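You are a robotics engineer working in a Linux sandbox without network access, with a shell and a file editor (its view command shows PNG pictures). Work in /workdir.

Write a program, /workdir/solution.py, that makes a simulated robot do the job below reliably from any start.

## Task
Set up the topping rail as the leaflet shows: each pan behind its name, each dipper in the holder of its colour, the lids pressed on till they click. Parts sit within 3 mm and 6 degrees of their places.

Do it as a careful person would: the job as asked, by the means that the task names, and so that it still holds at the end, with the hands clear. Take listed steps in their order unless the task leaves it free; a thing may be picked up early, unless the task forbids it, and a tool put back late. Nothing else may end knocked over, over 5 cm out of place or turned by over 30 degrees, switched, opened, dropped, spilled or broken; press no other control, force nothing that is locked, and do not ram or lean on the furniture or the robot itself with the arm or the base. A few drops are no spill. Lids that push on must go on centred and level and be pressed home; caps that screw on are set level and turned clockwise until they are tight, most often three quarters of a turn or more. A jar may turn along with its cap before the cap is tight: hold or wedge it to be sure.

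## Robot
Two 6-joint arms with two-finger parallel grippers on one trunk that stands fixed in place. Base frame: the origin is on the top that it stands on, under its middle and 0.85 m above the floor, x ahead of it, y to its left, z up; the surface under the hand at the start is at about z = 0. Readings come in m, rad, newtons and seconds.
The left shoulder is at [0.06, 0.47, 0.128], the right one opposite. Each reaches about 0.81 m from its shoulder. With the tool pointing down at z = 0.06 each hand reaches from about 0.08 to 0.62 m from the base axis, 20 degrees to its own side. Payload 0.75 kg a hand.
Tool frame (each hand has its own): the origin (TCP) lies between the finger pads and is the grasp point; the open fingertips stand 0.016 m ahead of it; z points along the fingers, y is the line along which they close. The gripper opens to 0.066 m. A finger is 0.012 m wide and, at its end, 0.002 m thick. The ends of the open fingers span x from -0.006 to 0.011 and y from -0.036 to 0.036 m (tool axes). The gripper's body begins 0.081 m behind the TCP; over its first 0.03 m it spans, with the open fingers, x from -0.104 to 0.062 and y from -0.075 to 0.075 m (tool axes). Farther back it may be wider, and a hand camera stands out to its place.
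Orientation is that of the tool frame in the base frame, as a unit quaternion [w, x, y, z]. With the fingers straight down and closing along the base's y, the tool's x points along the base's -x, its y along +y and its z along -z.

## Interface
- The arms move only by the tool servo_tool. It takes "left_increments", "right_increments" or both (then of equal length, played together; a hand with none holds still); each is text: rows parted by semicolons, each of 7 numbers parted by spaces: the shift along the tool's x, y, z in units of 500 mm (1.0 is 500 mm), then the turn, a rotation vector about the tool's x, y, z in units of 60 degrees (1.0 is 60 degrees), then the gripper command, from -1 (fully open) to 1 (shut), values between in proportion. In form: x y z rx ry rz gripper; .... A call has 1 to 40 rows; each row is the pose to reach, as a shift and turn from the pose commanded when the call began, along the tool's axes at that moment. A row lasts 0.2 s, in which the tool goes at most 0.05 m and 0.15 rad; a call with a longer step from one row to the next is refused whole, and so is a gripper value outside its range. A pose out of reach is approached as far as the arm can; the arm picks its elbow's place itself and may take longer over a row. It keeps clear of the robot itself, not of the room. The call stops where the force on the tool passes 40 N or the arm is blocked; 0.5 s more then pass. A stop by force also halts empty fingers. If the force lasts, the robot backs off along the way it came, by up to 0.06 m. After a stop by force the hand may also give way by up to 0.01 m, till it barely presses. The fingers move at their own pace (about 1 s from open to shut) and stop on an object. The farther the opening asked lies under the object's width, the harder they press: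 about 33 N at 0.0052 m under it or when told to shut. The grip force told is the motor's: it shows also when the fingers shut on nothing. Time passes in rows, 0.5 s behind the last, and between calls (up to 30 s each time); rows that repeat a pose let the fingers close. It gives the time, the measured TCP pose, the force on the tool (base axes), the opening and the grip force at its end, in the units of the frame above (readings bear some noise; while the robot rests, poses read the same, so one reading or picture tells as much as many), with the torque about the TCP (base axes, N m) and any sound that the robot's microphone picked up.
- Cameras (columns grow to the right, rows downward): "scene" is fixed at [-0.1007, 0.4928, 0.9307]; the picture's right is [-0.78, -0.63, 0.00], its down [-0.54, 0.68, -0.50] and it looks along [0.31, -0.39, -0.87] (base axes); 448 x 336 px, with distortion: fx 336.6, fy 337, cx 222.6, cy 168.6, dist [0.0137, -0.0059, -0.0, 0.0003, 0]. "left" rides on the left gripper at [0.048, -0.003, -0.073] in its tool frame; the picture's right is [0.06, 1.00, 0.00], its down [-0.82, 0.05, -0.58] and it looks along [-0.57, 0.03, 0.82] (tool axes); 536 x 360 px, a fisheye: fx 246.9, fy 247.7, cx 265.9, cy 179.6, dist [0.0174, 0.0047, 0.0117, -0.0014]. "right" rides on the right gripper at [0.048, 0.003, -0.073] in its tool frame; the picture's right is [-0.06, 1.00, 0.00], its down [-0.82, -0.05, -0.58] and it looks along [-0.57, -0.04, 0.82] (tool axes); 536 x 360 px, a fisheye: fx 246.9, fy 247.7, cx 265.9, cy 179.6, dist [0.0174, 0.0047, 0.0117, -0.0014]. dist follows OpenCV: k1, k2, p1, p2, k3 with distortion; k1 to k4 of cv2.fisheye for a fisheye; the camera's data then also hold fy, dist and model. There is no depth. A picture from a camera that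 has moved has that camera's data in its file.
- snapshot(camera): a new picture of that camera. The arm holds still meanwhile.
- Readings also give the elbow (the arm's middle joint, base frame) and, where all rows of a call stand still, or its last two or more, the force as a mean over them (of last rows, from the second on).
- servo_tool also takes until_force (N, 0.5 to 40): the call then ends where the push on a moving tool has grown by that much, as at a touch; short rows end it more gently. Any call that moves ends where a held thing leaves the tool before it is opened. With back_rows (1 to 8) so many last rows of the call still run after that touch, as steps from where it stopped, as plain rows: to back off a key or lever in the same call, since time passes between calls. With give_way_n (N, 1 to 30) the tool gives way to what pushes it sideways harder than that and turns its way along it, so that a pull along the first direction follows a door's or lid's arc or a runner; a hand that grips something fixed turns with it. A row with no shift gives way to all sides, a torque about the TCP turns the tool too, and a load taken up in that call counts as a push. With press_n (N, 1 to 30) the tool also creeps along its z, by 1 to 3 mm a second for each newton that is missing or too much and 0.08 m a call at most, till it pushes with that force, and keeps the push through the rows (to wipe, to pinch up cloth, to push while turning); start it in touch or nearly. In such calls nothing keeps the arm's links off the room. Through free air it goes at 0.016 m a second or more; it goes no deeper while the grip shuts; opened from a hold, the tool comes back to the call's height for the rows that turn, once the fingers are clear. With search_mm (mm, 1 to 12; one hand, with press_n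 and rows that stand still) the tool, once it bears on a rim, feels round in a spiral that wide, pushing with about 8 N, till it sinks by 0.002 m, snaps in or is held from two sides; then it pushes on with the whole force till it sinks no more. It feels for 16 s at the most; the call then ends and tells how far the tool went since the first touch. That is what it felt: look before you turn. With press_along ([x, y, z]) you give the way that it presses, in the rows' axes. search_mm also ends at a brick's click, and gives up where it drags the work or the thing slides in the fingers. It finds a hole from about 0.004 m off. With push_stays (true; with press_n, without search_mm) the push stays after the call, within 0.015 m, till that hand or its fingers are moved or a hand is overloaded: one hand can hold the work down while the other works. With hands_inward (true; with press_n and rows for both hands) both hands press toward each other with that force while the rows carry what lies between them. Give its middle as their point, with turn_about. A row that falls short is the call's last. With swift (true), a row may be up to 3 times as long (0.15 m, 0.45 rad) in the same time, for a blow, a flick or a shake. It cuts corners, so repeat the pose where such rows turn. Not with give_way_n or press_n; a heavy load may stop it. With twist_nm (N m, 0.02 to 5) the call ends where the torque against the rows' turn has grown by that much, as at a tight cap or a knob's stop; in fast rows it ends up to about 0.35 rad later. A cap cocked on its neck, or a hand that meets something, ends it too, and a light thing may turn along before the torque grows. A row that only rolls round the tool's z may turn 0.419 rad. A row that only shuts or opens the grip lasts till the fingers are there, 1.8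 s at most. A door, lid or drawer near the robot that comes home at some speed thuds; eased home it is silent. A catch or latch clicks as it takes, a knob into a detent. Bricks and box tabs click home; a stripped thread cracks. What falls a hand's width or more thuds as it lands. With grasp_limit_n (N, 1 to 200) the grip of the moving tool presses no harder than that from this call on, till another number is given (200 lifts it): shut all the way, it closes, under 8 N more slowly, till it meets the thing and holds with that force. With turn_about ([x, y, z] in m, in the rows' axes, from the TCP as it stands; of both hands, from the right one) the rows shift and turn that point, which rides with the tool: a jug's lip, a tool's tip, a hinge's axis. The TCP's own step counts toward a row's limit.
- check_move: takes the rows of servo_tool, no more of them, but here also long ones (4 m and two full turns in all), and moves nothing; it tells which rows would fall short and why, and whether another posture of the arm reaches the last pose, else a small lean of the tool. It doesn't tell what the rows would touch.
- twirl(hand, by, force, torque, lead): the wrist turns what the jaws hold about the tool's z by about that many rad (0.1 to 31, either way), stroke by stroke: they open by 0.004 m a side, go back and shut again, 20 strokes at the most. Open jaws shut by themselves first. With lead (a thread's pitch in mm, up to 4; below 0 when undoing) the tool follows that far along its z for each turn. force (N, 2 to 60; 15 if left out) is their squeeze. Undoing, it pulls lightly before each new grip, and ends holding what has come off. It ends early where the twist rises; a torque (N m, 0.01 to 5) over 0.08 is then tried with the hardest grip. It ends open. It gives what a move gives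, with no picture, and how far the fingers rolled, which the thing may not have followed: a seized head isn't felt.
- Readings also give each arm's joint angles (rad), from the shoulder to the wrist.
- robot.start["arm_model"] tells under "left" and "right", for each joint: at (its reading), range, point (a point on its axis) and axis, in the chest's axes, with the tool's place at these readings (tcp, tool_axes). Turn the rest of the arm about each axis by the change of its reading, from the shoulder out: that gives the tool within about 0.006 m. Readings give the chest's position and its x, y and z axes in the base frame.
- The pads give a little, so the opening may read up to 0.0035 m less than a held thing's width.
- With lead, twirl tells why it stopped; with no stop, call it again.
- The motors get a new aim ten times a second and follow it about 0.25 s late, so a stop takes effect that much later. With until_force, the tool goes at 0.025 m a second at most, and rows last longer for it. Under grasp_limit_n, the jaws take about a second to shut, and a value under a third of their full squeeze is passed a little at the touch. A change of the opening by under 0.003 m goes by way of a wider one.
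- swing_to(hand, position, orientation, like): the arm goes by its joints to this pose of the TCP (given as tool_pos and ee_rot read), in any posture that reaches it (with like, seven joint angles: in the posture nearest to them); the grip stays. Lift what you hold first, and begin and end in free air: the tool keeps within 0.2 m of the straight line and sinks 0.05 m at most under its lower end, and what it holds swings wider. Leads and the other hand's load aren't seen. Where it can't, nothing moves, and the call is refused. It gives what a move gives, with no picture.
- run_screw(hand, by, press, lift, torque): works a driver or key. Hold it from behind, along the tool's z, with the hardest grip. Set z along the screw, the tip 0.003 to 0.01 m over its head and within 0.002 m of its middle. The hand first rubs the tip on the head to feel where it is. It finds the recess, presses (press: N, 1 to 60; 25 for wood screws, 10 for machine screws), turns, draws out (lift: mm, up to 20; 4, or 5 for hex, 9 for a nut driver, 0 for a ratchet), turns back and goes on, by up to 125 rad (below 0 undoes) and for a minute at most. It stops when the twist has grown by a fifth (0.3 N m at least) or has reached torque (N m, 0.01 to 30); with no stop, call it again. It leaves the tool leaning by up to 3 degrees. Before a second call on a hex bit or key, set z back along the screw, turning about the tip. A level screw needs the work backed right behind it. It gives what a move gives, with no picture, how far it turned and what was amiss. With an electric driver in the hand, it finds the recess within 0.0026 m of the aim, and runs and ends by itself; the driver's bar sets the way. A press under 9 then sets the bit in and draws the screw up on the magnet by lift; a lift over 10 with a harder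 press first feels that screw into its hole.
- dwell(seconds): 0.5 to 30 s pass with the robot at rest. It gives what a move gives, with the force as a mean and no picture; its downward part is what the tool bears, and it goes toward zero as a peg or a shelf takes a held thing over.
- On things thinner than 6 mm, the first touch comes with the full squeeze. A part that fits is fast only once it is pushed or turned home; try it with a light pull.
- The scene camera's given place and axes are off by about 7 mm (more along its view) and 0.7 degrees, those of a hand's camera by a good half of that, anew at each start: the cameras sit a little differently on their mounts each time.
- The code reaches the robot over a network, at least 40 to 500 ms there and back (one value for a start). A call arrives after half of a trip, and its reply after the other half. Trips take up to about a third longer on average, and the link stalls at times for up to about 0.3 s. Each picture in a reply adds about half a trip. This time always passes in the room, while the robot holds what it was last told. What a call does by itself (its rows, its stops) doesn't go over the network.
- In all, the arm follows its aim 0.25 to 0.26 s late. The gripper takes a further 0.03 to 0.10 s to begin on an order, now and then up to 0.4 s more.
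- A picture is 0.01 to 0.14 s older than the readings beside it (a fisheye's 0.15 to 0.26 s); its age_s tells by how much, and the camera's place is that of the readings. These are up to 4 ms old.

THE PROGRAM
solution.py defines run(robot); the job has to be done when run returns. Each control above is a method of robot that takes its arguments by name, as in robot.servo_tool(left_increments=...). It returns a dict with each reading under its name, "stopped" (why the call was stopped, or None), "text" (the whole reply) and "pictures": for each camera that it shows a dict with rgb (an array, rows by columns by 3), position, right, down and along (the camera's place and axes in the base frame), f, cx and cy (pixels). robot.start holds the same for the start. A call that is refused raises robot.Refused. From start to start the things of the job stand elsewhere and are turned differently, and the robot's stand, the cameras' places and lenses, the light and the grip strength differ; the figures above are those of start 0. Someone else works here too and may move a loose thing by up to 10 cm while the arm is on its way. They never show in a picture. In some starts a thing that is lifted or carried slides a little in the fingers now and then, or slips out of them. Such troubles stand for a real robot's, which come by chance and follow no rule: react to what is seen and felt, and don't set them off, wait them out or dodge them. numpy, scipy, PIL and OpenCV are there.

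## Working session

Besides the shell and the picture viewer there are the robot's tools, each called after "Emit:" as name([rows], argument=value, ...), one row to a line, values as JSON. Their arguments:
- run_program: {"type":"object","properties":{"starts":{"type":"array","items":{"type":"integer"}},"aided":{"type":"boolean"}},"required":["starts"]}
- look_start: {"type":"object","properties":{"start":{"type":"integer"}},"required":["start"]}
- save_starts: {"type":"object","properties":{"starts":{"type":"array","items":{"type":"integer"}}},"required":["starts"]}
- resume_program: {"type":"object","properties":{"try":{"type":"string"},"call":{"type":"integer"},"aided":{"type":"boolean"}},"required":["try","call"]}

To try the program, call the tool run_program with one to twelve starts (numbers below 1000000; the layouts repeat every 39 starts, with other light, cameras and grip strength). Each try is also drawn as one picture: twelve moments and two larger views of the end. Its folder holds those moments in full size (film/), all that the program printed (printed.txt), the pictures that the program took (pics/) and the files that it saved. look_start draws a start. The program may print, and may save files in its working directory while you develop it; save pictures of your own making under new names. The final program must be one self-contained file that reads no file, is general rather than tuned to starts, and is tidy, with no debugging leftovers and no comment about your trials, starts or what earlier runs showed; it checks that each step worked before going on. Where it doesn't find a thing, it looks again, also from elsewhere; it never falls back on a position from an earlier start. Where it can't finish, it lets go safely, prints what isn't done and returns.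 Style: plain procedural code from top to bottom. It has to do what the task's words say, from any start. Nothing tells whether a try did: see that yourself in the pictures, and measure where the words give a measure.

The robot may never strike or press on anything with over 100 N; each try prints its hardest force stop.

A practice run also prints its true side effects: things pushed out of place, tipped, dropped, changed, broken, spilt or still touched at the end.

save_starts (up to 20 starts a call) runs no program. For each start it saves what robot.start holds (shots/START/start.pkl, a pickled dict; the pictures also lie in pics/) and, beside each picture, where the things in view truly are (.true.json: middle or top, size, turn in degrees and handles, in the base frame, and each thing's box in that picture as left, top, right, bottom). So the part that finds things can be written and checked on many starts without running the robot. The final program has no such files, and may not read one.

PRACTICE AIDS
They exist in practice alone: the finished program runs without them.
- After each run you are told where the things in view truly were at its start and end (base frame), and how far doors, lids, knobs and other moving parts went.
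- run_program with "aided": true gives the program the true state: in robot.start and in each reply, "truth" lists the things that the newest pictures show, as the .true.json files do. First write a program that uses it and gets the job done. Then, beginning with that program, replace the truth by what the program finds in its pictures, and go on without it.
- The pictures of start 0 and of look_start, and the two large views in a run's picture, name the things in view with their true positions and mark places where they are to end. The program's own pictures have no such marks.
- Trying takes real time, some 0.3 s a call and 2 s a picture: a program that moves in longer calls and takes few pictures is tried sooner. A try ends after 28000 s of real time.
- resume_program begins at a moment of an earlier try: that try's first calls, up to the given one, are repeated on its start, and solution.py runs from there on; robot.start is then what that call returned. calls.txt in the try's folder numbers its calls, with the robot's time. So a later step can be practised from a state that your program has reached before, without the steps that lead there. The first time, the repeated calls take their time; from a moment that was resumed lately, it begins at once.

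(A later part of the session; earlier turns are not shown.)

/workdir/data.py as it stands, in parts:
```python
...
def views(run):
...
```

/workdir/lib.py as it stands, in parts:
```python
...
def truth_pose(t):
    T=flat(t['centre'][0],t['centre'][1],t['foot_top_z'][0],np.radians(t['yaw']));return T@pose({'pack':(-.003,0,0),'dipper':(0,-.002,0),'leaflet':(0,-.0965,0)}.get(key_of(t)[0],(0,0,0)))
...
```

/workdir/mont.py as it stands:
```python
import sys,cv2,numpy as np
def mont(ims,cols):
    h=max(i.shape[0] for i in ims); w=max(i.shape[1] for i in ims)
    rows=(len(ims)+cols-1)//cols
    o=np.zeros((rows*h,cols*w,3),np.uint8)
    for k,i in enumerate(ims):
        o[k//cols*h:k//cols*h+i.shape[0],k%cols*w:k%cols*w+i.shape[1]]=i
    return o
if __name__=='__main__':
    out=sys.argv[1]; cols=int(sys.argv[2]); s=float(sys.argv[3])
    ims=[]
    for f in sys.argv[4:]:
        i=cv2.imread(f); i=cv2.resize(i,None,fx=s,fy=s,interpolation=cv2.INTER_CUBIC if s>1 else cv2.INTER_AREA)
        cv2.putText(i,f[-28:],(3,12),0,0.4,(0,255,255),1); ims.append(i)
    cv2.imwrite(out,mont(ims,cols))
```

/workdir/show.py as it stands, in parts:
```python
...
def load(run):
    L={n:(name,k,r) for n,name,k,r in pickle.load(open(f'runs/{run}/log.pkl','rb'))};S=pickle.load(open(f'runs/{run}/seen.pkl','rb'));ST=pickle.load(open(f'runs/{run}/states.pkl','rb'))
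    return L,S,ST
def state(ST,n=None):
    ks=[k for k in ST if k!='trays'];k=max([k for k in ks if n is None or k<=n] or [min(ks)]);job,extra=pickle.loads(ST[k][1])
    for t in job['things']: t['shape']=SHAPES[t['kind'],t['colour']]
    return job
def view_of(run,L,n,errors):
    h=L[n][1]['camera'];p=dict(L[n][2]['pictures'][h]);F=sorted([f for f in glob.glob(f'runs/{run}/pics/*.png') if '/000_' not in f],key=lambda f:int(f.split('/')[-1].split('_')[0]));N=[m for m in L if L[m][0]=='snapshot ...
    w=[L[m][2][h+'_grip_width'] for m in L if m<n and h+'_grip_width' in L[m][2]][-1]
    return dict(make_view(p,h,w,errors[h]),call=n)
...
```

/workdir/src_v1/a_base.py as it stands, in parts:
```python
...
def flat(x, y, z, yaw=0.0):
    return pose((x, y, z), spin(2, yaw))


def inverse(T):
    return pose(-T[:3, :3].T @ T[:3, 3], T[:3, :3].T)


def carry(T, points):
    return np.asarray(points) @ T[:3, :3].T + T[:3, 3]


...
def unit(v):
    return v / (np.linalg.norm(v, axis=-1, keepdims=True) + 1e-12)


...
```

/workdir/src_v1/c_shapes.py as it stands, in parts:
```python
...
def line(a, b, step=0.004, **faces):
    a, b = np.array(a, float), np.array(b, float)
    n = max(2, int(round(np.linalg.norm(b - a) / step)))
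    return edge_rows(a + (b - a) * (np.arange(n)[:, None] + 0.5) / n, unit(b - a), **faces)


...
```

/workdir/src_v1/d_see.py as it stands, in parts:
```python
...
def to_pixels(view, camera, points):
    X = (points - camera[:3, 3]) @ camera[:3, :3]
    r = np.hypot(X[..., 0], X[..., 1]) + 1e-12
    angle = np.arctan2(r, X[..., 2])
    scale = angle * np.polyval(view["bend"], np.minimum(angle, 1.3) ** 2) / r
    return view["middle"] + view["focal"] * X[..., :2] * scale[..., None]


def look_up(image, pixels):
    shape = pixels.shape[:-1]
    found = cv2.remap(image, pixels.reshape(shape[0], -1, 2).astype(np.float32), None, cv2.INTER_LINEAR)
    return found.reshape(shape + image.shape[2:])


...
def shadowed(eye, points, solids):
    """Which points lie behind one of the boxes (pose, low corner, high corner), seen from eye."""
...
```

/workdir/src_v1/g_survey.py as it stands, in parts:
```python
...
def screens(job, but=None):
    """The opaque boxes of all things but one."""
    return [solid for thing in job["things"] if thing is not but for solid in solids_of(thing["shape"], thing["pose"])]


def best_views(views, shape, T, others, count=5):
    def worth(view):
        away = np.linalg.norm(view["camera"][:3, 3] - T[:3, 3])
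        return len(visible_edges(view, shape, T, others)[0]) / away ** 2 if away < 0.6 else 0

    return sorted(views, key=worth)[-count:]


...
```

```bash
cd /workdir; grep -v -e cand -e "^cal" -e found runs/014_start4/notes.txt | cut -c1-130 | sed -n '4,75p'; echo ....; grep -e RESULT -e heard -e MOVE runs/014_start4/notes.txt | cut -c1-150
```

```text
plan pack [0.9 1.6 1.  1. ]
MOVE pack left call 83 [279.5 308.9   7.3] to [-62.6  27.3   6. ] tool [-37.    0.   27.7] [ 0.3  0.  -1. ]
locate pack 86 0.87 [ 1.   0.3 -0.1  2.7 -1.1 -9.6] [280.5 309.2   7.1]
  settle 87 [0.7 2.7 0.5 9.9 1.  3.3] [ -4.3  -1.4  -3.2 -13.9   6.5   9.5]
  settle 88 [ 0.6  0.5 -0.   2.4 -0.8  0.7] [-0.7  1.  -1.4 -3.3 -0.1  2. ]
locate pack 89 0.87 [ 1.2  0.  -0.2  0.4 -1.9 -9.7] [280.7 308.9   7.1]
  down [ 0.4  0.1 -1.  -0.1 -1.4 -1.2]
shut 0.0533 32.8
hold pack 93 0.68 0.87 [ -0.5   0.8   0.5 -10.3 -16.8 -10.6]
  went 94 [-0.3  1.8 -4.   8.3  9.2 -6.2]
hold pack 95 0.82 0.86 [ 0.3 -0.4 -0.3  0.3  3.7  2.7]
rail 95 0.85 [ 0.2 -0.6  0.1  0.2  1.7  0. ]
line up 0 [  0.3   1.  -82.6   5.3  11.5  -2.2]
  settle 96 [-0.4  1.  -3.7 10.9  7.7  2.5] [-0.4  7.3  1.2 -1.1  4.9  2.1]
  settle 97 [-0.3  0.  -1.   0.8  6.5 -6.1] [-1.3  2.9 -1.3  4.2  3.  -7.7]
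hold pack 98 0.86 0.87 [ 0.  -0.  -0.  -2.   1.  -1.1]
rail 98 0.83 [-0.2  0.1  0.2  0.1  1.6 -0.6]
line up 1 [ -0.4  -0.3 -78.2   9.2   7.5  -8.8]
  settle 99 [-0.6  0.3  0.  -0.4  0.5 -6.4] [ 0.4 -2.3  3.6  0.3 -1.5 -6. ]
hold pack 100 0.86 0.88 [ 0.2  0.   0.2  0.3 12.9  0.9]
rail 100 0.81 [ 0.5 -0.1  0.7  1.2 -0.3  0.4]
line up 2 [-0.2  0.5  0.4  0.9 -2.1 -6. ]
  down [-0.5  0.7 -1.4  0.5 -1.4 -4. ] [-1.2, 1.8, 3.9]
rail 105 0.82 [-0.3 -0.3  0.5  0.1  2.7  0.4]
locate pack 105 0.90 [ 0.8  0.5 -0.3  1.5  4.9  4.3] [365.6 102.5   6.1]
RESULT pack [-0.5  0.8 -0.3 -4.9  1.7  4.3]
plan pack [1.]
MOVE pack right call 105 [139.9 109.2  -0.8] to [62.6 27.3  6. ] tool [-34.8   0.   27. ] [ 0.1  0.  -1. ]
locate pack 110 0.89 [0.9 0.4 0.2 6.  3.9 1.4] [140.7 109.6  -0.6]
  settle 111 [-2.6 -1.1 -0.1 -2.6  9.1 -3. ] [ 1.3 -3.1  6.   8.3  1.3  2.6]
  settle 112 [-0.4  0.2 -0.5  0.6  2.1  3.6] [-0.1  0.9  0.3  2.8 -1.  -4.5]
locate pack 113 0.89 [0.6 0.6 0.2 5.7 5.6 2. ] [140.5 109.9  -0.5]
  down [-0.4  0.1 -1.4 -0.4  2.2  1.7]
shut 0.0533 32.7
hold pack 117 0.86 0.88 [-0.5  0.1 -0.2  3.8 -0.8 -2.4]
  went 119 [-1.7 -0.9 -6.  -3.9 10.4 -5.3]
hold pack 120 0.81 0.85 [ 0.5 -0.3 -0.6 -2.3  0.8 -2.2]
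rail 120 0.84 [-0.6  0.6  0.2  0.1  0.2 -0.2]
line up 0 [ -2.   -0.9 -83.6  13.6  10.2  -6.7]
  settle 121 [-1.8 -1.1 -3.7 -4.3  9.2 -1.2] [-0.2 -1.8 14.4  4.5 -3.8  0.4]
  settle 122 [ 0.4 -0.7  0.4  3.5 -3.2 -1.7] [-1.2 -5.9  9.5 -0.2 -8.3 -1.2]
hold pack 123 0.85 0.85 [-0.1 -0.1  0.1  1.3 -1.4 -1.8]
rail 123 0.84 [0.1 0.2 0.1 0.2 0.4 0.1]
line up 1 [  0.6  -0.6 -77.7   1.9  -2.3  -2.2]
  settle 124 [ 0.7 -0.5  0.2  5.8 -4.9 -5.5] [ -1.1  -5.9  10.8  -0.1 -13.1   1.8]
  settle 125 [ 0.   0.7 -0.3 -4.5 -1.9 -0.7] [ 2.4  3.9 -6.6 -5.9  4.2  5.6]
hold pack 126 0.81 0.84 [ 0.4  0.2  0.  -8.8 14.8  1.3]
rail 126 0.84 [ 0.   0.1  0.6 -0.6  0.4 -3.8]
line up 2 [ 0.2  0.7  0.3 -3.5 -1.  -4.7]
  down [-0.5 -0.  -3.  -7.8  3.8 -3.2] [1.9, 2.7, 3.8]
rail 131 0.86 [ 0.2 -0.4  0.4 -0.3  0.2  2.6]
locate pack 131 0.87 [-0.   2.2 -0.7 -5.9  4.5  2.7] [367.9 -20.5   5.8]
RESULT pack [-2.2  0.1 -0.7 -4.7 -5.8  2.7]
plan bar [0.1 0.1 inf 0.1]
MOVE bar left call 131 [ 155.7 -101.7    0.4] to [-45.   27.3  71. ] tool [-0.  12.9 21.4] [ 0.  -0.2 -1. ]
locate bar 137 0.90 [ 0.8  0.7  0.  -0.3  0.   1.1] [ 156.5 -101.     0.5]
  settle 138 [-0.9  0.8 -1.9  2.8  8.7 -1.8] [-1.7  1.2  3.7  9.6 -0.5 -6. ]
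  settle 139 [-0.2  0.4 -0.6  1.5  1.9  1.8] [-0.2  0.4  1.1  1.4  0.3  1.3]
locate bar 140 0.89 [ 0.8 -0.2 -0.2  0.6  0.2  1.5] [ 156.5 -101.9    0.2]
  down [-0.8  0.7 -0.1  2.3  2.5  1.2]
shut 0.013 32.7
hold bar 144 0.75 0.85 [-0.8  0.2  1.1  5.8 -2.2  1.1]
  went 146 [-0.3  0.3 -2.9  7.9  6.3 -5.5]
hold bar 147 0.70 0.77 [  0.4  -0.1   1.5  -0.9 -21.5  -2. ]
rail 147 0.84 [0.4 0.6 0.2 0.5 0.2 0.5]
line up 0 [  0.6   0.7 -20.5   8.   26.   -6.1]
  settle 148 [-0.1  2.2 -3.7  7.6  7.  -2.3] [-3.4  2.3  8.1  2.3 -1.2 -5.9]
  settle 149 [ 1.1 -0.  -0.   3.5 -0.9 -0.8] [-0.8  3.7 -5.5 -2.4  4.  -1.8]
  settle 150 [-0.5 -0.6 -0.7  3.5 -0.9 -0.7] [ 2.8  2.9 -1.9 -2.9  1.9  2.4]
hold bar 151 0.78 0.81 [ -0.3   0.    0.8   2.1 -15.3  -1.6]
rail 151 0.83 [ 0.1 -0.1  0.1  0.8  0.1  0.2]
line up 1 [ -0.6  -0.9 -18.8   4.1  15.6  -1.6]
....
MOVE pack left call 83 [279.5 308.9   7.3] to [-62.6  27.3   6. ] tool [-37.    0.   27.7] [ 0.3  0.  -1. ]
RESULT pack [-0.5  0.8 -0.3 -4.9  1.7  4.3]
MOVE pack right call 105 [139.9 109.2  -0.8] to [62.6 27.3  6. ] tool [-34.8   0.   27. ] [ 0.1  0.  -1. ]
RESULT pack [-2.2  0.1 -0.7 -4.7 -5.8  2.7]
MOVE bar left call 131 [ 155.7 -101.7    0.4] to [-45.   27.3  71. ] tool [-0.  12.9 21.4] [ 0.  -0.2 -1. ]
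RESULT bar [ -0.2   0.6  -0.4  13.   -2.2 -10.7]
MOVE bar right call 164 [ 288.1 -278.5    6. ] to [45.  27.3 71. ] tool [ -0.  -12.9  21.4] [ 0.   0.2 -1. ]
RESULT bar [-0.6  0.7 -0.5  7.4 -2.8  7.9]
MOVE pan left call 196 [395.3 303.9   5.8] to [-90.7  27.3  35.5] tool [-39.3  -2.5  60. ] [ 0.  0. -1.]
RESULT pan [ 2.   1.1 -5.2 -4.9 80.3 -1.1]
MOVE pan left call 230 [238.2 441.5   5.4] to [ 0.  27.3 35.5] tool [-39.3  -2.5  60. ] [ 0.  0. -1.]
RESULT pan [ 1.4 -0.2 -1.8  4.2 52.4  9.1]
MOVE pan left call 262 [393.3 434.2   5.8] to [90.7 27.3 35.5] tool [ 8.8 49.3 60. ] [-0.4  0.  -0.9]
RESULT pan [ 0.6 -0.9 -0.   3.8  0.1 -2.1]
MOVE lid right call 290 [ 435.2 -232.4    6.7] to [90.7 27.3 82. ] tool [ 0.   2.5 28. ] [ 0.  0. -1.]
heard 312 snap
RESULT lid [ 0.3 -0.4 -0.3 13.9 -2.2 12.6]
MOVE lid right call 317 [ 284.2 -370.5    6.4] to [ 0.  27.3 82. ] tool [-8.8  0.  28. ] [ 0.4 -0.  -0.9]
heard 343 snap
RESULT lid [ 1.3 -0.2 -1.1 14.   5.2 -0.9]
MOVE lid right call 348 [ 441.6 -354.6    7.4] to [160.  -0.   0.] tool [ 0.  -5.8 28.4] [-0.   0.2 -1. ]
MOVE lid left call 369 [160.  -0.   0.] to [-90.7  27.3  82. ] tool [ 0.   2.5 28. ] [ 0.  0. -1.]
heard 392 snap
```

```bash
cd /workdir; export OMP_NUM_THREADS=1 OPENBLAS_NUM_THREADS=1; grep -v -e cand -e "^cal" -e found -e settle runs/014_start4/notes.txt | cut -c1-130 | awk '/MOVE pan left call 196/,/MOVE pan left call 262/'; echo ...;  grep -v -e settle runs/014_start4/notes.txt | cut -c1-130 | awk '/MOVE lid left call 369/,/TROUBLE/'; python3 show.py 014_start4 1.1 230 262 290 227 259 287
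```

```text
MOVE pan left call 196 [395.3 303.9   5.8] to [-90.7  27.3  35.5] tool [-39.3  -2.5  60. ] [ 0.  0. -1.]
locate pan 202 0.79 [ 0.6 -0.2  0.5 -2.1 -2.4  0. ] [395.9 303.7   6.4]
locate pan 205 0.81 [ 0.6 -0.3  0.5 -0.5 -2.8  0.4] [395.9 303.6   6.3]
  down [-0.7  0.1 -0.1 -2.   2.1 -7. ]
shut 0.0101 33.0
hold pan 209 0.48 0.64 [  1.3  -2.2   4.   44.   21.2 -12.8]
  went 210 [-0.2  0.5 -2.6 13.8  6.1  0.2]
hold pan 211 0.58 0.72 [ 0.6 -2.  -0.6 20.  15.1 -3.2]
rail 211 0.84 [ 0.3 -0.4  0.2 -0.1  1.  -1.5]
line up 0 [  1.1  -0.7 -62.3   9.3  21.1  -3.9]
hold pan 214 0.69 0.72 [ -0.6  -0.2  -1.1  -5.  -12.7   3.3]
rail 214 0.83 [ 0.   0.1  0.3 -0.2  0.9 -0.8]
line up 1 [ -0.3   0.5 -60.6  13.1 -11.4   3.3]
hold pan 221 0.64 0.80 [ -0.4  -1.4  -1.7 -11.  -17.2  -8.7]
rail 221 0.84 [ 0.1  0.2  0.1  0.9 -0.8 -0.2]
line up 2 [ -0.4  -1.8  -2.3  17.7 -18.2  -9.4]
hold pan 225 0.73 0.75 [ 0.   0.2  0.5 -9.6 -1.5  4.1]
rail 225 0.82 [ 0.  -0.3  0.4  0.7 -0.7 -0.1]
line up 3 [-0.1 -0.6  0.4 -3.9 -4.2  1.8]
  down [-1.9 -0.8 -1.3 -1.9 -1.7 -1.1] [1.9, -1.9, 5.0]
rail 230 0.86 [-0.2  0.3  0.1  1.4  0.4 -0.7]
locate pan 230 0.80 [ 1.2 -2.  -5.2 80.2  6.9 -1.1] [365.2 128.4  30.5]
RESULT pan [ 2.   1.1 -5.2 -4.9 80.3 -1.1]
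plan pan [0.4 0.6 0.4 0.6]
MOVE pan left call 230 [238.2 441.5   5.4] to [ 0.  27.3 35.5] tool [-39.3  -2.5  60. ] [ 0.  0. -1.]
locate pan 234 0.79 [ 0.2  0.3  0.9 -0.7  1.1 -4.4] [238.4 441.8   6.3]
locate pan 237 0.79 [ 0.4  0.4  0.9  0.4  1.6 -4.7] [238.6 441.9   6.4]
  down [-0.7 -0.1  0.3 -0.2  1.3 -2.9]
shut 0.0101 32.7
hold pan 241 0.46 0.65 [ 0.7 -1.8  3.3 34.2  8.1 -6. ]
  went 243 [-0.2  2.2 -5.  12.6  6.1  3.7]
hold pan 244 0.57 0.68 [ -0.6   1.8   0.8 -18.8 -19.5  10.8]
rail 244 0.81 [-0.1 -0.2  0.1 -0.2  0.1  2.1]
line up 0 [ -1.1   2.7 -63.   29.2 -12.9  18. ]
hold pan 247 0.65 0.71 [  0.5   1.    0.9 -18.3  20.2  -9.7]
rail 247 0.80 [ 0.2 -0.  -0.1  0.1  0.3 -1.8]
line up 1 [  0.9  -0.  -59.   18.7  21.7 -13.5]
hold pan 254 0.43 0.62 [  1.4  -2.6   1.2  28.5  12.2 -11.7]
rail 254 0.80 [ 0.1  0.2  0.3  0.4 -0.7 -4.4]
line up 2 [  2.2   1.2   0.6 -28.6   6.4  -9.8]
hold pan 257 0.61 0.65 [ -0.4   1.   -0.2 -18.1 -21.3  -4.8]
rail 257 0.82 [ 0.  -0.2  0.3  0.1  0.2  1. ]
line up 3 [ 0.4 -0.  -1.2  0.7  0.5 -6.2]
  down [ 0.9 -0.7 -2.1  5.2  1.7 -6.5] [-2.2, -4.1, 4.5]
rail 262 0.88 [-0.2 -0.   0.3 -0.1 -0.4  5.3]
locate pan 262 0.80 [-0.2 -1.4 -1.8 52.4 -2.8  9.1] [366.2  38.2  34.1]
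RESULT pan [ 1.4 -0.2 -1.8  4.2 52.4  9.1]
plan pan [0.6]
MOVE pan left call 262 [393.3 434.2   5.8] to [90.7 27.3 35.5] tool [ 8.8 49.3 60. ] [-0.4  0.  -0.9]
...
MOVE lid left call 369 [160.  -0.   0.] to [-90.7  27.3  82. ] tool [ 0.   2.5 28. ] [ 0.  0. -1.]
locate lid 375 0.76 [-0.7 -0.9  0.3  3.8 -2.1  2.6] [159.3  -0.9   0.3]
locate lid 377 0.73 [-0.8 -0.7  0.3  4.1 -4.4 11.5] [159.2  -0.7   0.3]
  down [-1.1  1.2 -1.1  1.6  6.   0.1]
shut 0.013 32.9
hold lid 381 0.62 0.70 [ -0.1   0.5  -0.  -18.1  11.1   2.7]
  went 384 [-0.5 -0.2  0.6  1.   4.7 -5.4]
hold lid 385 0.73 0.74 [ -0.1  -0.   -0.1   8.3 -14.8   1.7]
rail 385 0.66 [ 0.2 -0.1 -0.3 -0.1 -0.5 -4.1]
line up 0 [ -0.1  -0.5 -37.9   8.6  17.5  -7.6]
hold lid 389 0.72 0.75 [ 0.1 -0.   0.3  4.1 19.9 -2.6]
rail 389 0.66 [-0.   0.4  0.3 -1.2 -0.8  0.9]
line up 1 [ -0.9   0.9 -36.7   2.8 -21.3   5.3]
hold lid 391 0.74 0.76 [ -0.1   0.1  -0.1  -4.4 -16.6  -0.4]
rail 391 0.62 [ 0.1  0.3 -0.   0.2 -0.8 -0. ]
line up 2 [-0.3  0.2  0.5 -0.8 -2.   1.8]
heard 392 snap
  down [-1.2  0.4 -1.3  5.7  0.8  0.4] [3.5, -4.0, 11.5]
press [365.5 131.  110.1] [3.9, -6.0, 15.9] 
press [365.5 131.  110. ] [2.1, -2.1, 20.0] 
press [365.7 130.9 109.9] [-0.2, -0.3, 24.3] 
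press [366.5 129.9 109.7] [-1.1, -1.1, 28.4] 
press [366.6 129.9 109.5] [-1.5, 1.1, 35.2] 
press [366.9 129.9 108.4] [-3.8, 5.0, 36.2] 
STOP 399 left time: 897.5
left_tool_pos: [0.3685, 0.128, 0.1067]
left_ee_rot: [0.029, 0.016, 0.999, -0.018]
left_force: [-6.9, 7.0, -3.3]
left_moment: [-0.13, -0.32, -0.02]
left_grip_width: 0.013
left_finger_force: 32.6
left_joint angles: [0.845, 0.351, 0.0, 1.501, -0.019, 1.223, 0.819]
left_elbow: [0.1659, 0.351, 0.3891]
right_tool_pos: [0.2701, -0.4723, 0.2679]
right_ee_rot: [0.005, -0.04, 0.999, -0.001]
right_force: [1.5, 0.3, 0.3]
right_moment: [0.03, -0.01, 0.0]
right_grip_width: 0.0248
right_finger_force: 0.1
right_joint angles: [-0.01, -0.489, 0.0, 1.904, 0.0, 1.717, -0.093]
right_elbow: [-0.0281, -0
TROUBLE the left arm was stopped (stopped in row 3 (left hand): the force on the tool passed its limit at 43 N (the readings are f
```

View /workdir/v/a.png

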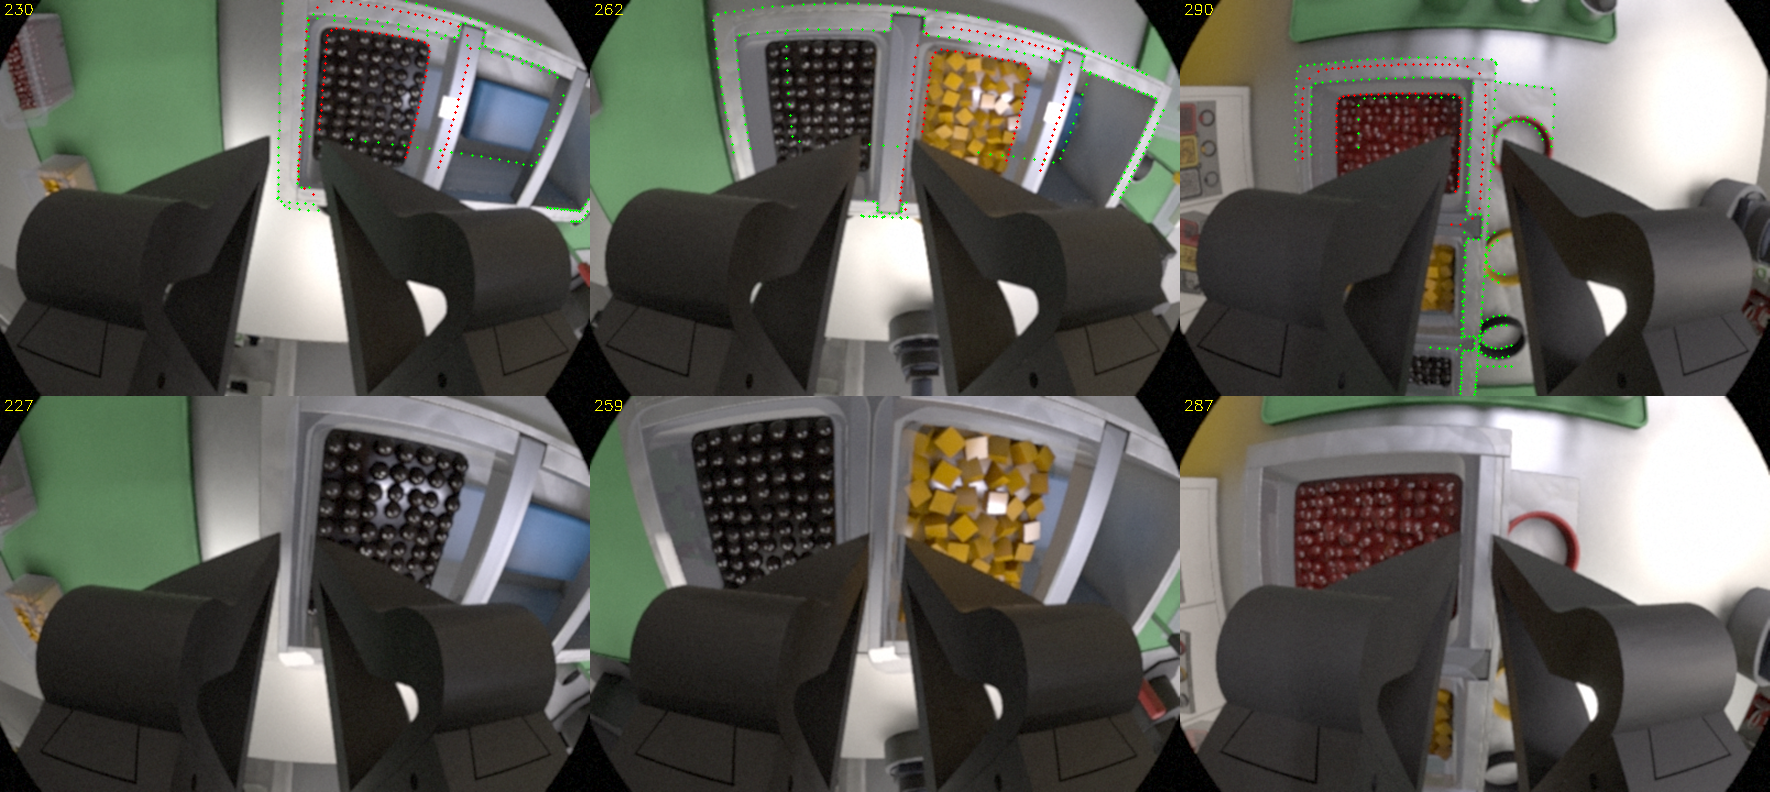

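```bash
cd /workdir; grep -e hold -e MOVE -e RESULT -e shut -e heard -e STOP -e TROUB runs/014_start46/notes.txt | cut -c1-110; echo; for s in 40 41 42 58; do echo == $s; grep -e cap -e MOVE -e RESULT -e heard -e relay runs/014_start$s/notes.txt | cut -c1-130; grep -v -e settle runs/014_start$s/notes.txt | grep -B7 TROUBLE | cut -c1-120; done
```

```text
MOVE pack left call 83 [337.4 191.4   6.9] to [-62.6  27.3   6. ] tool [39.7  0.  26.3] [-0.1  0.  -1. ]
shut 0.0533 32.8
hold pack 95 0.81 0.83 [ 0.3  0.1  0.1 -0.9 -1.   3. ]
hold pack 97 0.55 0.80 [ -1.8  -0.2   2.6   3.1 -46.1  -5.3]
hold pack 100 0.82 0.81 [-0.1  0.  -0.1 -1.7  2.1  2.5]
hold pack 102 0.80 0.81 [ 0.2  0.1 -0.1 -4.3  0.1  5.4]
RESULT pack [  1.3   0.5  -0.1  -3.4   1.8 -14.4]
MOVE pack left call 107 [260.2 181.6   8.1] to [160.  60.   0.] tool [-32.5   0.   26. ] [ 0.  0. -1.]
shut 0.0531 32.5
hold pack 117 0.74 0.84 [-0.9 -0.4  1.1  7.4 -8.9  7.8]
hold pack 119 0.85 0.86 [ 0.   0.   0.5  4.   3.6 -2.3]
MOVE pack right call 124 [160.  60.   0.] to [62.6 27.3  6. ] tool [37.  -0.  27.7] [-0.3  0.  -1. ]
shut 0.0531 32.5
hold pack 137 0.81 0.84 [-0.5 -0.1 -0.   1.1  2.8  3.1]
hold pack 139 0.81 0.83 [ 0.  -0.  -0.3  5.3 -1.6  2. ]
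hold pack 142 0.83 0.84 [ 0.3  0.  -0.2  2.2  5.6 -0.3]
hold pack 148 0.79 0.82 [-0.5  0.1  0.8 -5.2 -0.5 -0.3]
RESULT pack [ 0.6  0.1 -0.9 -3.4 -1.9 13.7]
MOVE bar right call 153 [ 103.4 -123.8    1.3] to [45.  27.3 71. ] tool [ 0.   9.5 20. ] [ 0.  0. -1.]
shut 0.0128 32.3
hold bar 165 0.78 0.85 [ 0.1  0.1  1.8  0.2  3.1 -0.7]
hold bar 168 0.86 0.86 [ 0.2 -0.   0.4 -0.5 -5.2 -0. ]
hold bar 173 0.87 0.88 [ 0.3 -0.   0.  -0.2 -3.   0.2]
hold bar 180 0.79 0.83 [-0.8  0.   0.5 -0.3  2.  -0.4]
RESULT bar [-0.1  0.  -5.7 14.2 -2.8 -4.2]
MOVE bar right call 185 [ 480.3 -617.     0.2] to [-45.   27.3  71. ] tool [ 0.  -6.2 20.4] [-0.  -0.2 -1. ]
shut 0.0128 33.4
hold bar 198 0.77 0.84 [  0.9   0.3   1.1   5.2 -44.5  -9.1]
hold bar 202 0.82 0.86 [-0.7 -0.1 -1.1  0.5 38.6 -1.7]
hold bar 207 0.87 0.85 [-0.  -0.  -0.3 -0.6  9.4  0.6]
hold bar 214 0.65 0.78 [-0.   0.2  1.6  4.1 50.2 -4.8]
hold bar 221 0.81 0.84 [-0.1  0.   0.   0.8  3.7 -3.3]
hold bar 228 0.78 0.80 [-0.   0.1 -0.2  1.6  8.8 -4.3]
RESULT bar [-0.4  0.  -4.7 20.8 -2.3 -2.5]
MOVE pan left call 233 [452.8 199.9   4.9] to [-90.7  27.3  35.5] tool [-39.3   2.5  60. ] [ 0.  0. -1.]
shut 0.0099 33.3
hold pan 248 0.57 0.83 [  0.8   3.2   1.7 -41.4  19.   -3.2]
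hold pan 251 0.75 0.82 [ -0.4   0.6  -0.8 -25.1 -15.1   6.2]
hold pan 254 0.82 0.84 [  0.2   0.4  -0.2 -11.9   7.9   2.5]
hold pan 258 0.80 0.82 [ 0.1  0.4 -0.1 -7.7  5.4 -2.6]
RESULT pan [-0.3  0.6 -0.3  5.  11.3 -1.5]
MOVE pan left call 263 [281.5 319.    5.6] to [ 0.  27.3 35.5] tool [ -4.2 -49.3  62.1] [ 0.4  0.  -0.9]
shut 0.0099 32.2
hold pan 273 0.30 0.67 [  2.   -1.8   2.   26.   -9.2 -18.2]
hold pan 276 0.57 0.64 [ 1.  -1.3 -0.4 17.2  9.9 -1.9]
hold pan 280 0.63 0.67 [ 0.3 -0.7 -0.3  4.8  3.4  0.5]
hold pan 282 0.58 0.61 [  0.1  -0.4  -0.2 -13.8  -2.   -8.9]
RESULT pan [  1.3  -0.6   1.5 -25.1 -15.9   0.1]
MOVE pan left call 287 [436.4 328.4   5.5] to [90.7 27.3 35.5] tool [11.4 49.3 59. ] [-0.6  0.  -0.8]
shut 0.0097 32.4
hold pan 298 0.54 0.86 [ -0.1   1.8   1.2 -26.    3.3 -11.7]
hold pan 301 0.67 0.71 [  0.    0.8   0.   -7.8  10.8 -10.2]
hold pan 308 0.69 0.70 [-0.2  0.2  0.6 -5.4 -0.2 -1.5]
hold pan 315 0.23 0.72 [ -5.7   3.9   6.6 -67.6 -12.4 -35.7]
STOP 316 left time: 689.3
TROUBLE the left arm was stopped (stopped in row 4 (left hand): the held thing left the tool; the commanded po

== 40
cap [np.float32(154.38011), np.float32(116.25697)]
cap [np.float32(39.24275), np.float32(1138.6467)]
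MOVE pack left call 86 [275.6 208.2   6.6] to [62.6 27.3  6. ] tool [37.  -0.  27.7] [-0.3  0.  -1. ]
locate pack 93 0.88 [ 0.4  0.4 -0.   0.  -3.2 -1.1] [276.  208.6   6.6]
  down [-0.4 -0.  -0.6  8.6  0.6 -0.4]
shut 0.0533 30.7
hold pack 97 0.78 0.81 [-0.1  0.3  0.3  5.4  3.5 -7.3]
  went 98 [  2.2   1.  -12.3  21.4  11.6   5. ]
hold pack 99 0.76 0.80 [ -0.3  -0.2   0.6  10.  -10.9   2.8]
rail 99 0.35 [ 6.9  0.5  0.8  0.1 -0.6  5.5]
TROUBLE the rail isn't where it was
== 41
cap [np.float32(108.27744), np.float32(65.04593)]
cap [np.float32(119.17628), np.float32(83.25198)]
MOVE pack left call 85 [113.2 138.4   0.6] to [-62.6  27.3   6. ] tool [37.  -0.  27.7] [-0.3  0.  -1. ]
RESULT pack [ -0.5   0.1  -1.7  -7.1 -22.8   0.3]
MOVE pack left call 110 [ 56.3 287.6  -0.8] to [62.6 27.3  6. ] tool [-45.6   0.   25.4] [ 0.5 -0.  -0.8]
RESULT pack [-0.8  0.  -0.5  3.3 -3.9 13.4]
MOVE bar right call 137 [ 229.9 -261.1    5.2] to [45.  27.3 71. ] tool [ -0.  -12.9  21.4] [ 0.   0.2 -1. ]
RESULT bar [-0.2  0.5 -0.   6.3 -0.6  8.7]
relay 1.2920441590392604 (array([160.,  -0.,   0.]), np.float64(-149.99999999999997))
MOVE bar right call 166 [ 575.7 -354.8    0.6] to [160.  -0.   0.] tool [ 0.  -6.2 20.4] [-0.  -0.2 -1. ]
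MOVE bar left call 186 [160.  -0.   0.] to [-45.   27.3  71. ] tool [ 0.  -9.5 20. ] [ 0.  0. -1.]
hold bar 178 0.80 0.89 [-1.5 -0.   0.8  2.  -2.  -4.3]
  went 180 [-1.9 -1.9 -4.4 -9.3 10.5 -5.7]
hold bar 181 0.83 0.84 [-0.1  0.   0.2  2.  -4.7 -1.6]
plan bar [0.]
MOVE bar left call 186 [160.  -0.   0.] to [-45.   27.3  71. ] tool [ 0.  -9.5 20. ] [ 0.  0. -1.]
locate bar 192 0.84 [ 0.3  0.6 -0.3 -0.6 -0.2 -7.8] [160.3   0.6  -0.3]
locate bar 194 0.35 [ -1.4  -3.    0.1  -0.5  -0.5 -33.1] [158.6  -3.    0.1]
TROUBLE the bar isn't where it was
== 42
cap [np.float32(343.827), np.float32(23.545013)]
cap [np.float32(42.997375), np.float32(993.63794)]
MOVE pack right call 86 [  42.6 -146.7    0.8] to [-62.6  27.3   6. ] tool [39.7  0.  26.3] [-0.1  0.  -1. ]
found bar None [ 223.7 -456.6    6.1] 91
found bar None [ 223.2 -414.6    6.9] 91
plan pack [ 1.  1. inf  1.]
MOVE pack right call 86 [  42.6 -146.7    0.8] to [-62.6  27.3   6. ] tool [39.7  0.  26.3] [-0.1  0.  -1. ]
locate pack 91 0.86 [ 0.3 -0.1 -0.3  1.8  0.7 -1.4] [  42.9 -146.8    0.5]
locate pack 95 0.86 [ 0.4 -0.2 -0.3  0.7 -0.3 -1.4] [  43.  -146.9    0.4]
  down [ -1.6  -6.  -10.9 -34.7   3.9  10.4]
TROUBLE the fingers didn't get round the pack
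== 58
cap [np.float32(28.235428), np.float32(1052.3933)]
cap [np.float32(19.357853), np.float32(209.92963)]
MOVE pack left call 84 [ 68.9 159.2  -1.8] to [62.6 27.3  6. ] tool [-34.8   0.   27. ] [ 0.1  0.  -1. ]
RESULT pack [ -1.6  -0.5  -3.3  -1.1 -11.2  -8.8]
MOVE pack left call 114 [320.  276.    6.9] to [-62.6  27.3   6. ] tool [41.4 -0.  28.1] [-0.5  0.  -0.8]
MOVE pack left call 114 [320.  276.    6.9] to [-62.6  27.3   6. ] tool [41.4 -0.  28.1] [-0.5  0.  -0.8]
locate pack 119 0.85 [-1.4 -1.5 -0.3 -0.9 -4.8 -1.2] [318.7 274.5   6.6]
locate pack 122 0.85 [-1.4 -1.4 -0.6 -1.2 -5.7 -2.1] [318.6 274.6   6.3]
  down [-0.3 -0.7  0.4  6.2 -7.1  4.9]
shut 0.0533 32.7
hold pack 126 0.66 0.77 [-0.4  0.3  1.7  7.4  1.2 -3.6]
way left 4 0.3
TROUBLE no free way for the left hand
```

```bash
cd /workdir; export OMP_NUM_THREADS=1 OPENBLAS_NUM_THREADS=1; cut -c1-130 runs/014_start46/notes.txt | awk '/hold pan 298/,/STOP/'; python3 show.py 014_start46 1.1 298 301 308 315 317 273
```

```text
hold pan 298 0.54 0.86 [ -0.1   1.8   1.2 -26.    3.3 -11.7]
  went 300 [ 2.1  0.9 -1.2  3.7  4.7 -0.5]
hold pan 301 0.67 0.71 [  0.    0.8   0.   -7.8  10.8 -10.2]
rail 301 0.78 [-0.4  0.3  0.4  0.5  1.1  0.4]
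line up 0 [  1.6   0.3 -61.2  14.5  -7.7  -3.8]
  settle 302 [-2.5 -1.2 -6.2  4.3  0.2 -2.4] [  5.1   2.3  15.1  -1.1 -13.5  -1.6]
  settle 303 [-0.1 -1.2  2.5 -4.6  1.   1.1] [  0.5   2.9 -11.8   1.1   4.4   3.6]
  settle 304 [-0.3  1.3 -2.1  4.3  5.6 -3.7] [-2.2 -1.2  7.5  6.5  1.7 -6.1]
  settle 305 [-0.9 -0.3  2.8 -1.9  0.2 -1.6] [ 1.1 -0.8 -7.2  0.3  6.2  1.6]
  settle 306 [ 0.8  0.   2.5  0.4 -3.9 -0.5] [ -0.3   1.9 -12.   -4.5   8.8   1.8]
  settle 307 [ 0.1  1.  -2.5  3.1  0.5  3.6] [ 0.  -4.2 14.9 -1.7 -8.3  1.3]
hold pan 308 0.69 0.70 [-0.2  0.2  0.6 -5.4 -0.2 -1.5]
rail 308 0.77 [ 0.1 -0.2  0.4  0.6  1.  -0.6]
line up 1 [ -0.1   0.8 -62.3   3.6  -3.3   3.9]
  settle 309 [ 0.9 -0.3  1.2 -2.3  2.3 -6. ] [-3.3  3.1 -8.9  7.9  7.5 -9.7]
  settle 310 [ 0.  -1.2  0.1 -0.7  1.4  4.4] [ 1.2  4.  -7.2 -2.6  1.4  7.8]
  settle 311 [ 0.3  0.3 -1.8 -0.9 -0.8 -2.4] [-1.  -0.2  6.8  3.7 -6.3 -7.2]
  settle 312 [-0.7 -0.7  0.7  2.  -5.6  0.6] [ 3.6  0.5 -4.2 -9.8  1.4  7.2]
  settle 313 [-0.5  0.5  1.9 -5.5  1.8  1.4] [-0.4 -7.6  9.7  5.2 -6.1 -2. ]
  settle 314 [-2.1  0.4 -1.   6.4  3.5 -3.8] [ 2.4  0.5 -0.2 -0.4  7.   1.1]
hold pan 315 0.23 0.72 [ -5.7   3.9   6.6 -67.6 -12.4 -35.7]
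rail 315 0.80 [-0.3 -0.4 -0.1  0.4  1.6  0.1]
line up 2 [  -4.2   -0.2   -0.6   -3.6 -115.8    8.2]
STOP 316 left time: 689.3
```

View /workdir/v/a.png

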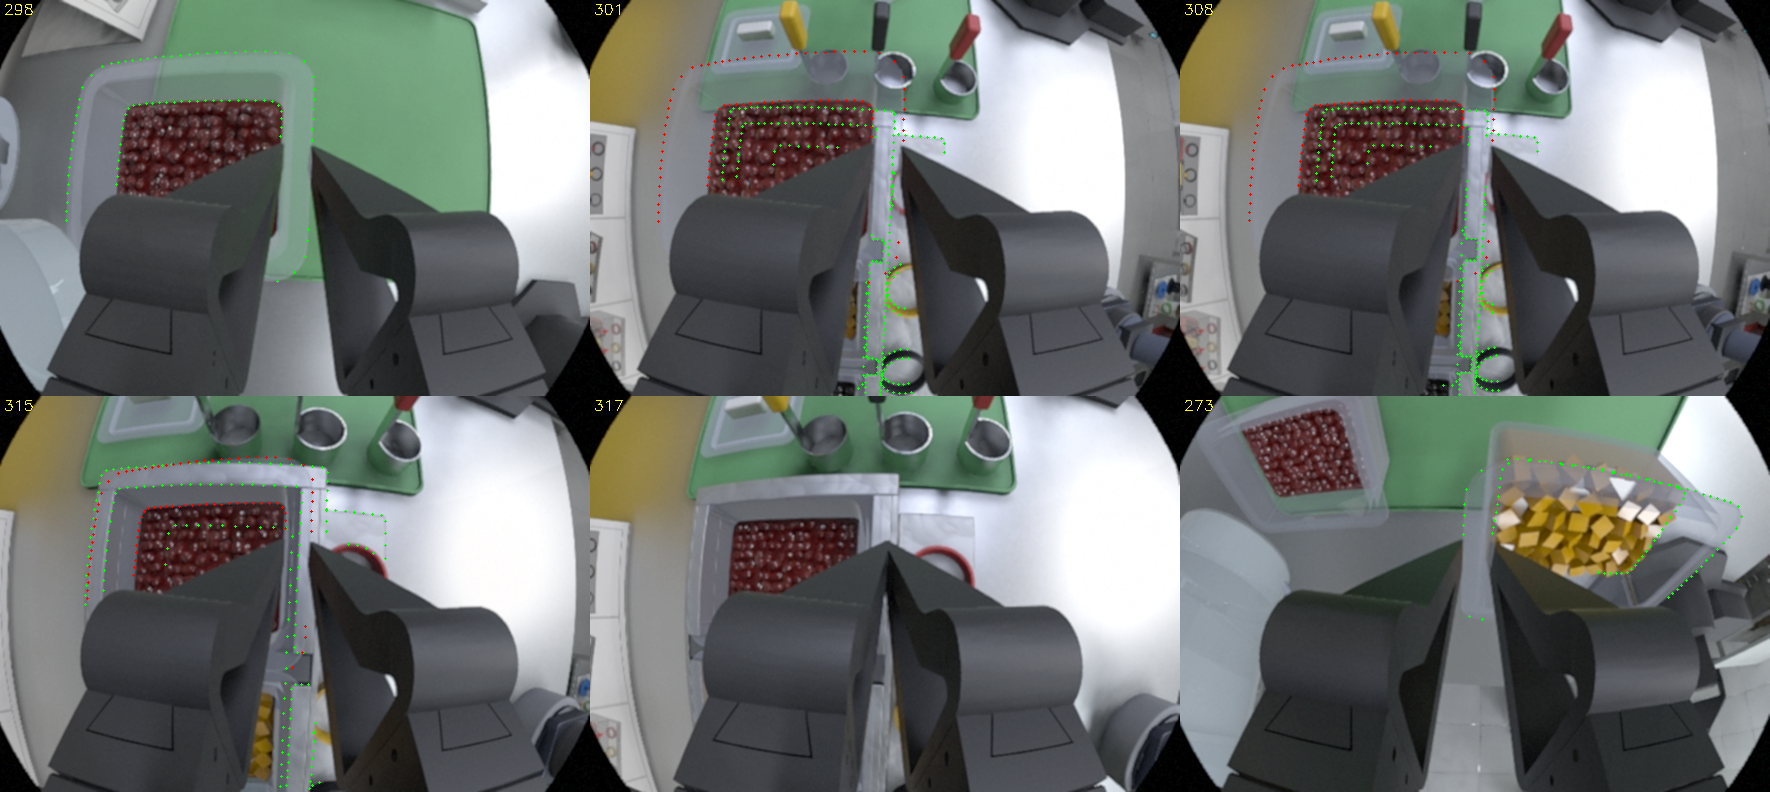

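```bash
cd /workdir; export OMP_NUM_THREADS=1 OPENBLAS_NUM_THREADS=1; cat > capv.py <<'E'
from show import *
import lib;lib.VERB=False
ims=[]
for run in sys.argv[1:]:
    L,S,ST=load(run);job=state(ST,0);k0=min(k for k in ST if k!='trays')
    V=[view_of(run,L,n,job['errors']) for n in L if L[n][0]=='snapshot' and n<=k0]
    for t in job['things']:
        if t['kind']!='pack': continue
        row=[]
        for v in best_views(V,t['shape'],t['pose'],screens(job,t),5):
            u,w=np.meshgrid(np.arange(-.08,.08,.0005),np.arange(-.025,.025,.0005))
            im=look_up(v['rgb'],to_pixels(v,v['camera'],carry(t['pose'],np.stack([u,w,0*u+.012],-1))));row.append(im[...,::-1])
        ims.append(np.hstack(row))
cv2.imwrite('v/a.png',np.vstack(ims))
E
python3 capv.py 014_start41 014_start40 014_start4 014_start46
```

```text
(no output)
```

View /workdir/v/a.png

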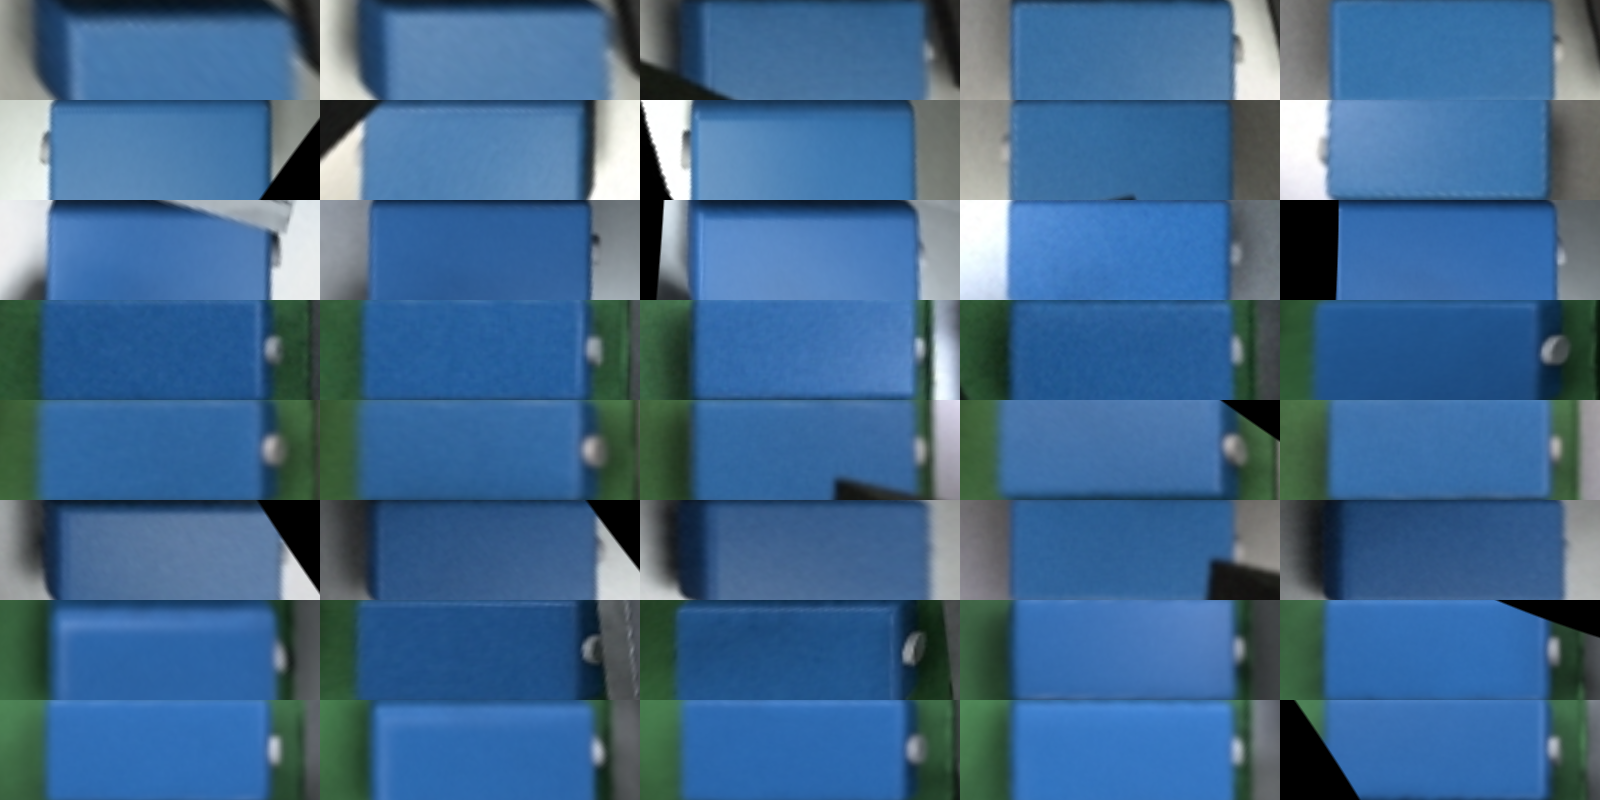

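```bash
cd /workdir; export OMP_NUM_THREADS=1 OPENBLAS_NUM_THREADS=1
cat > capt.py <<'E'
from show import *
import lib;lib.VERB=False
def cap_signs(views,T,others):
    signs=[]
    x,y=np.meshgrid(np.arange(0.055,0.0615,0.001),np.linspace(-0.018,0.018,37))
    for end in (T,T@flat(0,0,0,np.pi)):
        points,marks=carry(end,np.stack([x,y,0*x+0.012],-1)),[]
        for view in views:
            eye=view["camera"][:3,3];pixels=to_pixels(view,view["camera"],points);sight=carry(inverse(end),eye)-[0.055,0,0.012]
            if (np.linalg.norm(sight)<0.42 and unit(sight)[0]>-0.15 and abs(unit(sight)[1])<0.6 and look_up(view["clear"],pixels).min()>0.99 and not shadowed(eye,points[::6,3],others).any()):
                tone=look_up(view["soft"],pixels)
                flank=np.r_[0:9,28:37];line=np.polyfit(y[flank,0],tone[flank].reshape(18,-1),1)
                rest=tone.reshape(37,-1)-y[:,:1]*line[0]-line[1]
                marks.append(np.sqrt((rest[11:26]**2).mean())/(np.sqrt((rest[flank]**2).mean())+0.5))
        signs.append(marks)
    return signs
for run in sys.argv[1:]:
    L,S,ST=load(run);job=state(ST,0);k0=min(k for k in ST if k!='trays')
    V=[view_of(run,L,n,job['errors']) for n in L if L[n][0]=='snapshot' and n<=k0]
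    tr=[truth_pose(t) for n in L if n<k0 for t in L[n][2].get('truth',[]) if t['name']=='ice pack']
    for t in job['things']:
        if t['kind']!='pack': continue
        T=min(tr,key=lambda T:np.linalg.norm((T-t['pose'])[:2,3]));P=t['pose'] if T[:2,0]@t['pose'][:2,0]>0 else t['pose']@flat(0,0,0,np.pi)
        s=cap_signs(V,P,screens(job,t));print(run,np.array(sorted(s[0])),np.array(sorted(s[1])))
E
python3 capt.py 014_start{4,40,41,42,46,58}
```

```text
014_start4 [ 9.71 13.13 14.8  18.34 18.4  19.14 20.33 23.04] [1.4]
014_start4 [11.82] [0.74 0.92 1.04 1.18 1.3  1.54 1.99 2.11 2.2  3.13]
014_start40 [ 6.3   7.41 11.89] [1.81]
014_start40 [12.65 13.14 15.07 15.59 16.3  17.42 17.99 18.04 18.11 18.13 19.63 24.07 24.78 25.97] [1.01 1.71 2.24]
014_start41 [] [0.85 1.67 1.71 1.87]
014_start41 [6.46] [0.84 1.88 1.91 2.48 2.97 3.04]
014_start42 [ 5.83  9.4  20.44] [0.72]
014_start42 [ 9.12 12.   13.48 14.72 14.87 15.12 16.25 16.98 18.72 19.3  20.03 21.49 23.   23.53 26.51] [0.89 0.96 1.73]
014_start46 [ 7.94 11.89 13.4  13.81 14.79 15.53 20.09] [1.77]
014_start46 [14.89 15.82 18.42 18.77 24.59 24.88 24.89 29.69 34.1 ] [0.9  1.22 1.54]
014_start58 [ 5.01  9.53 12.88 15.91 16.59 17.07 21.04 21.7  21.87 27.91] [1.09 1.92]
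014_start58 [1.47 1.75 1.99 2.26 2.43 5.17] [0.7  0.76]
```

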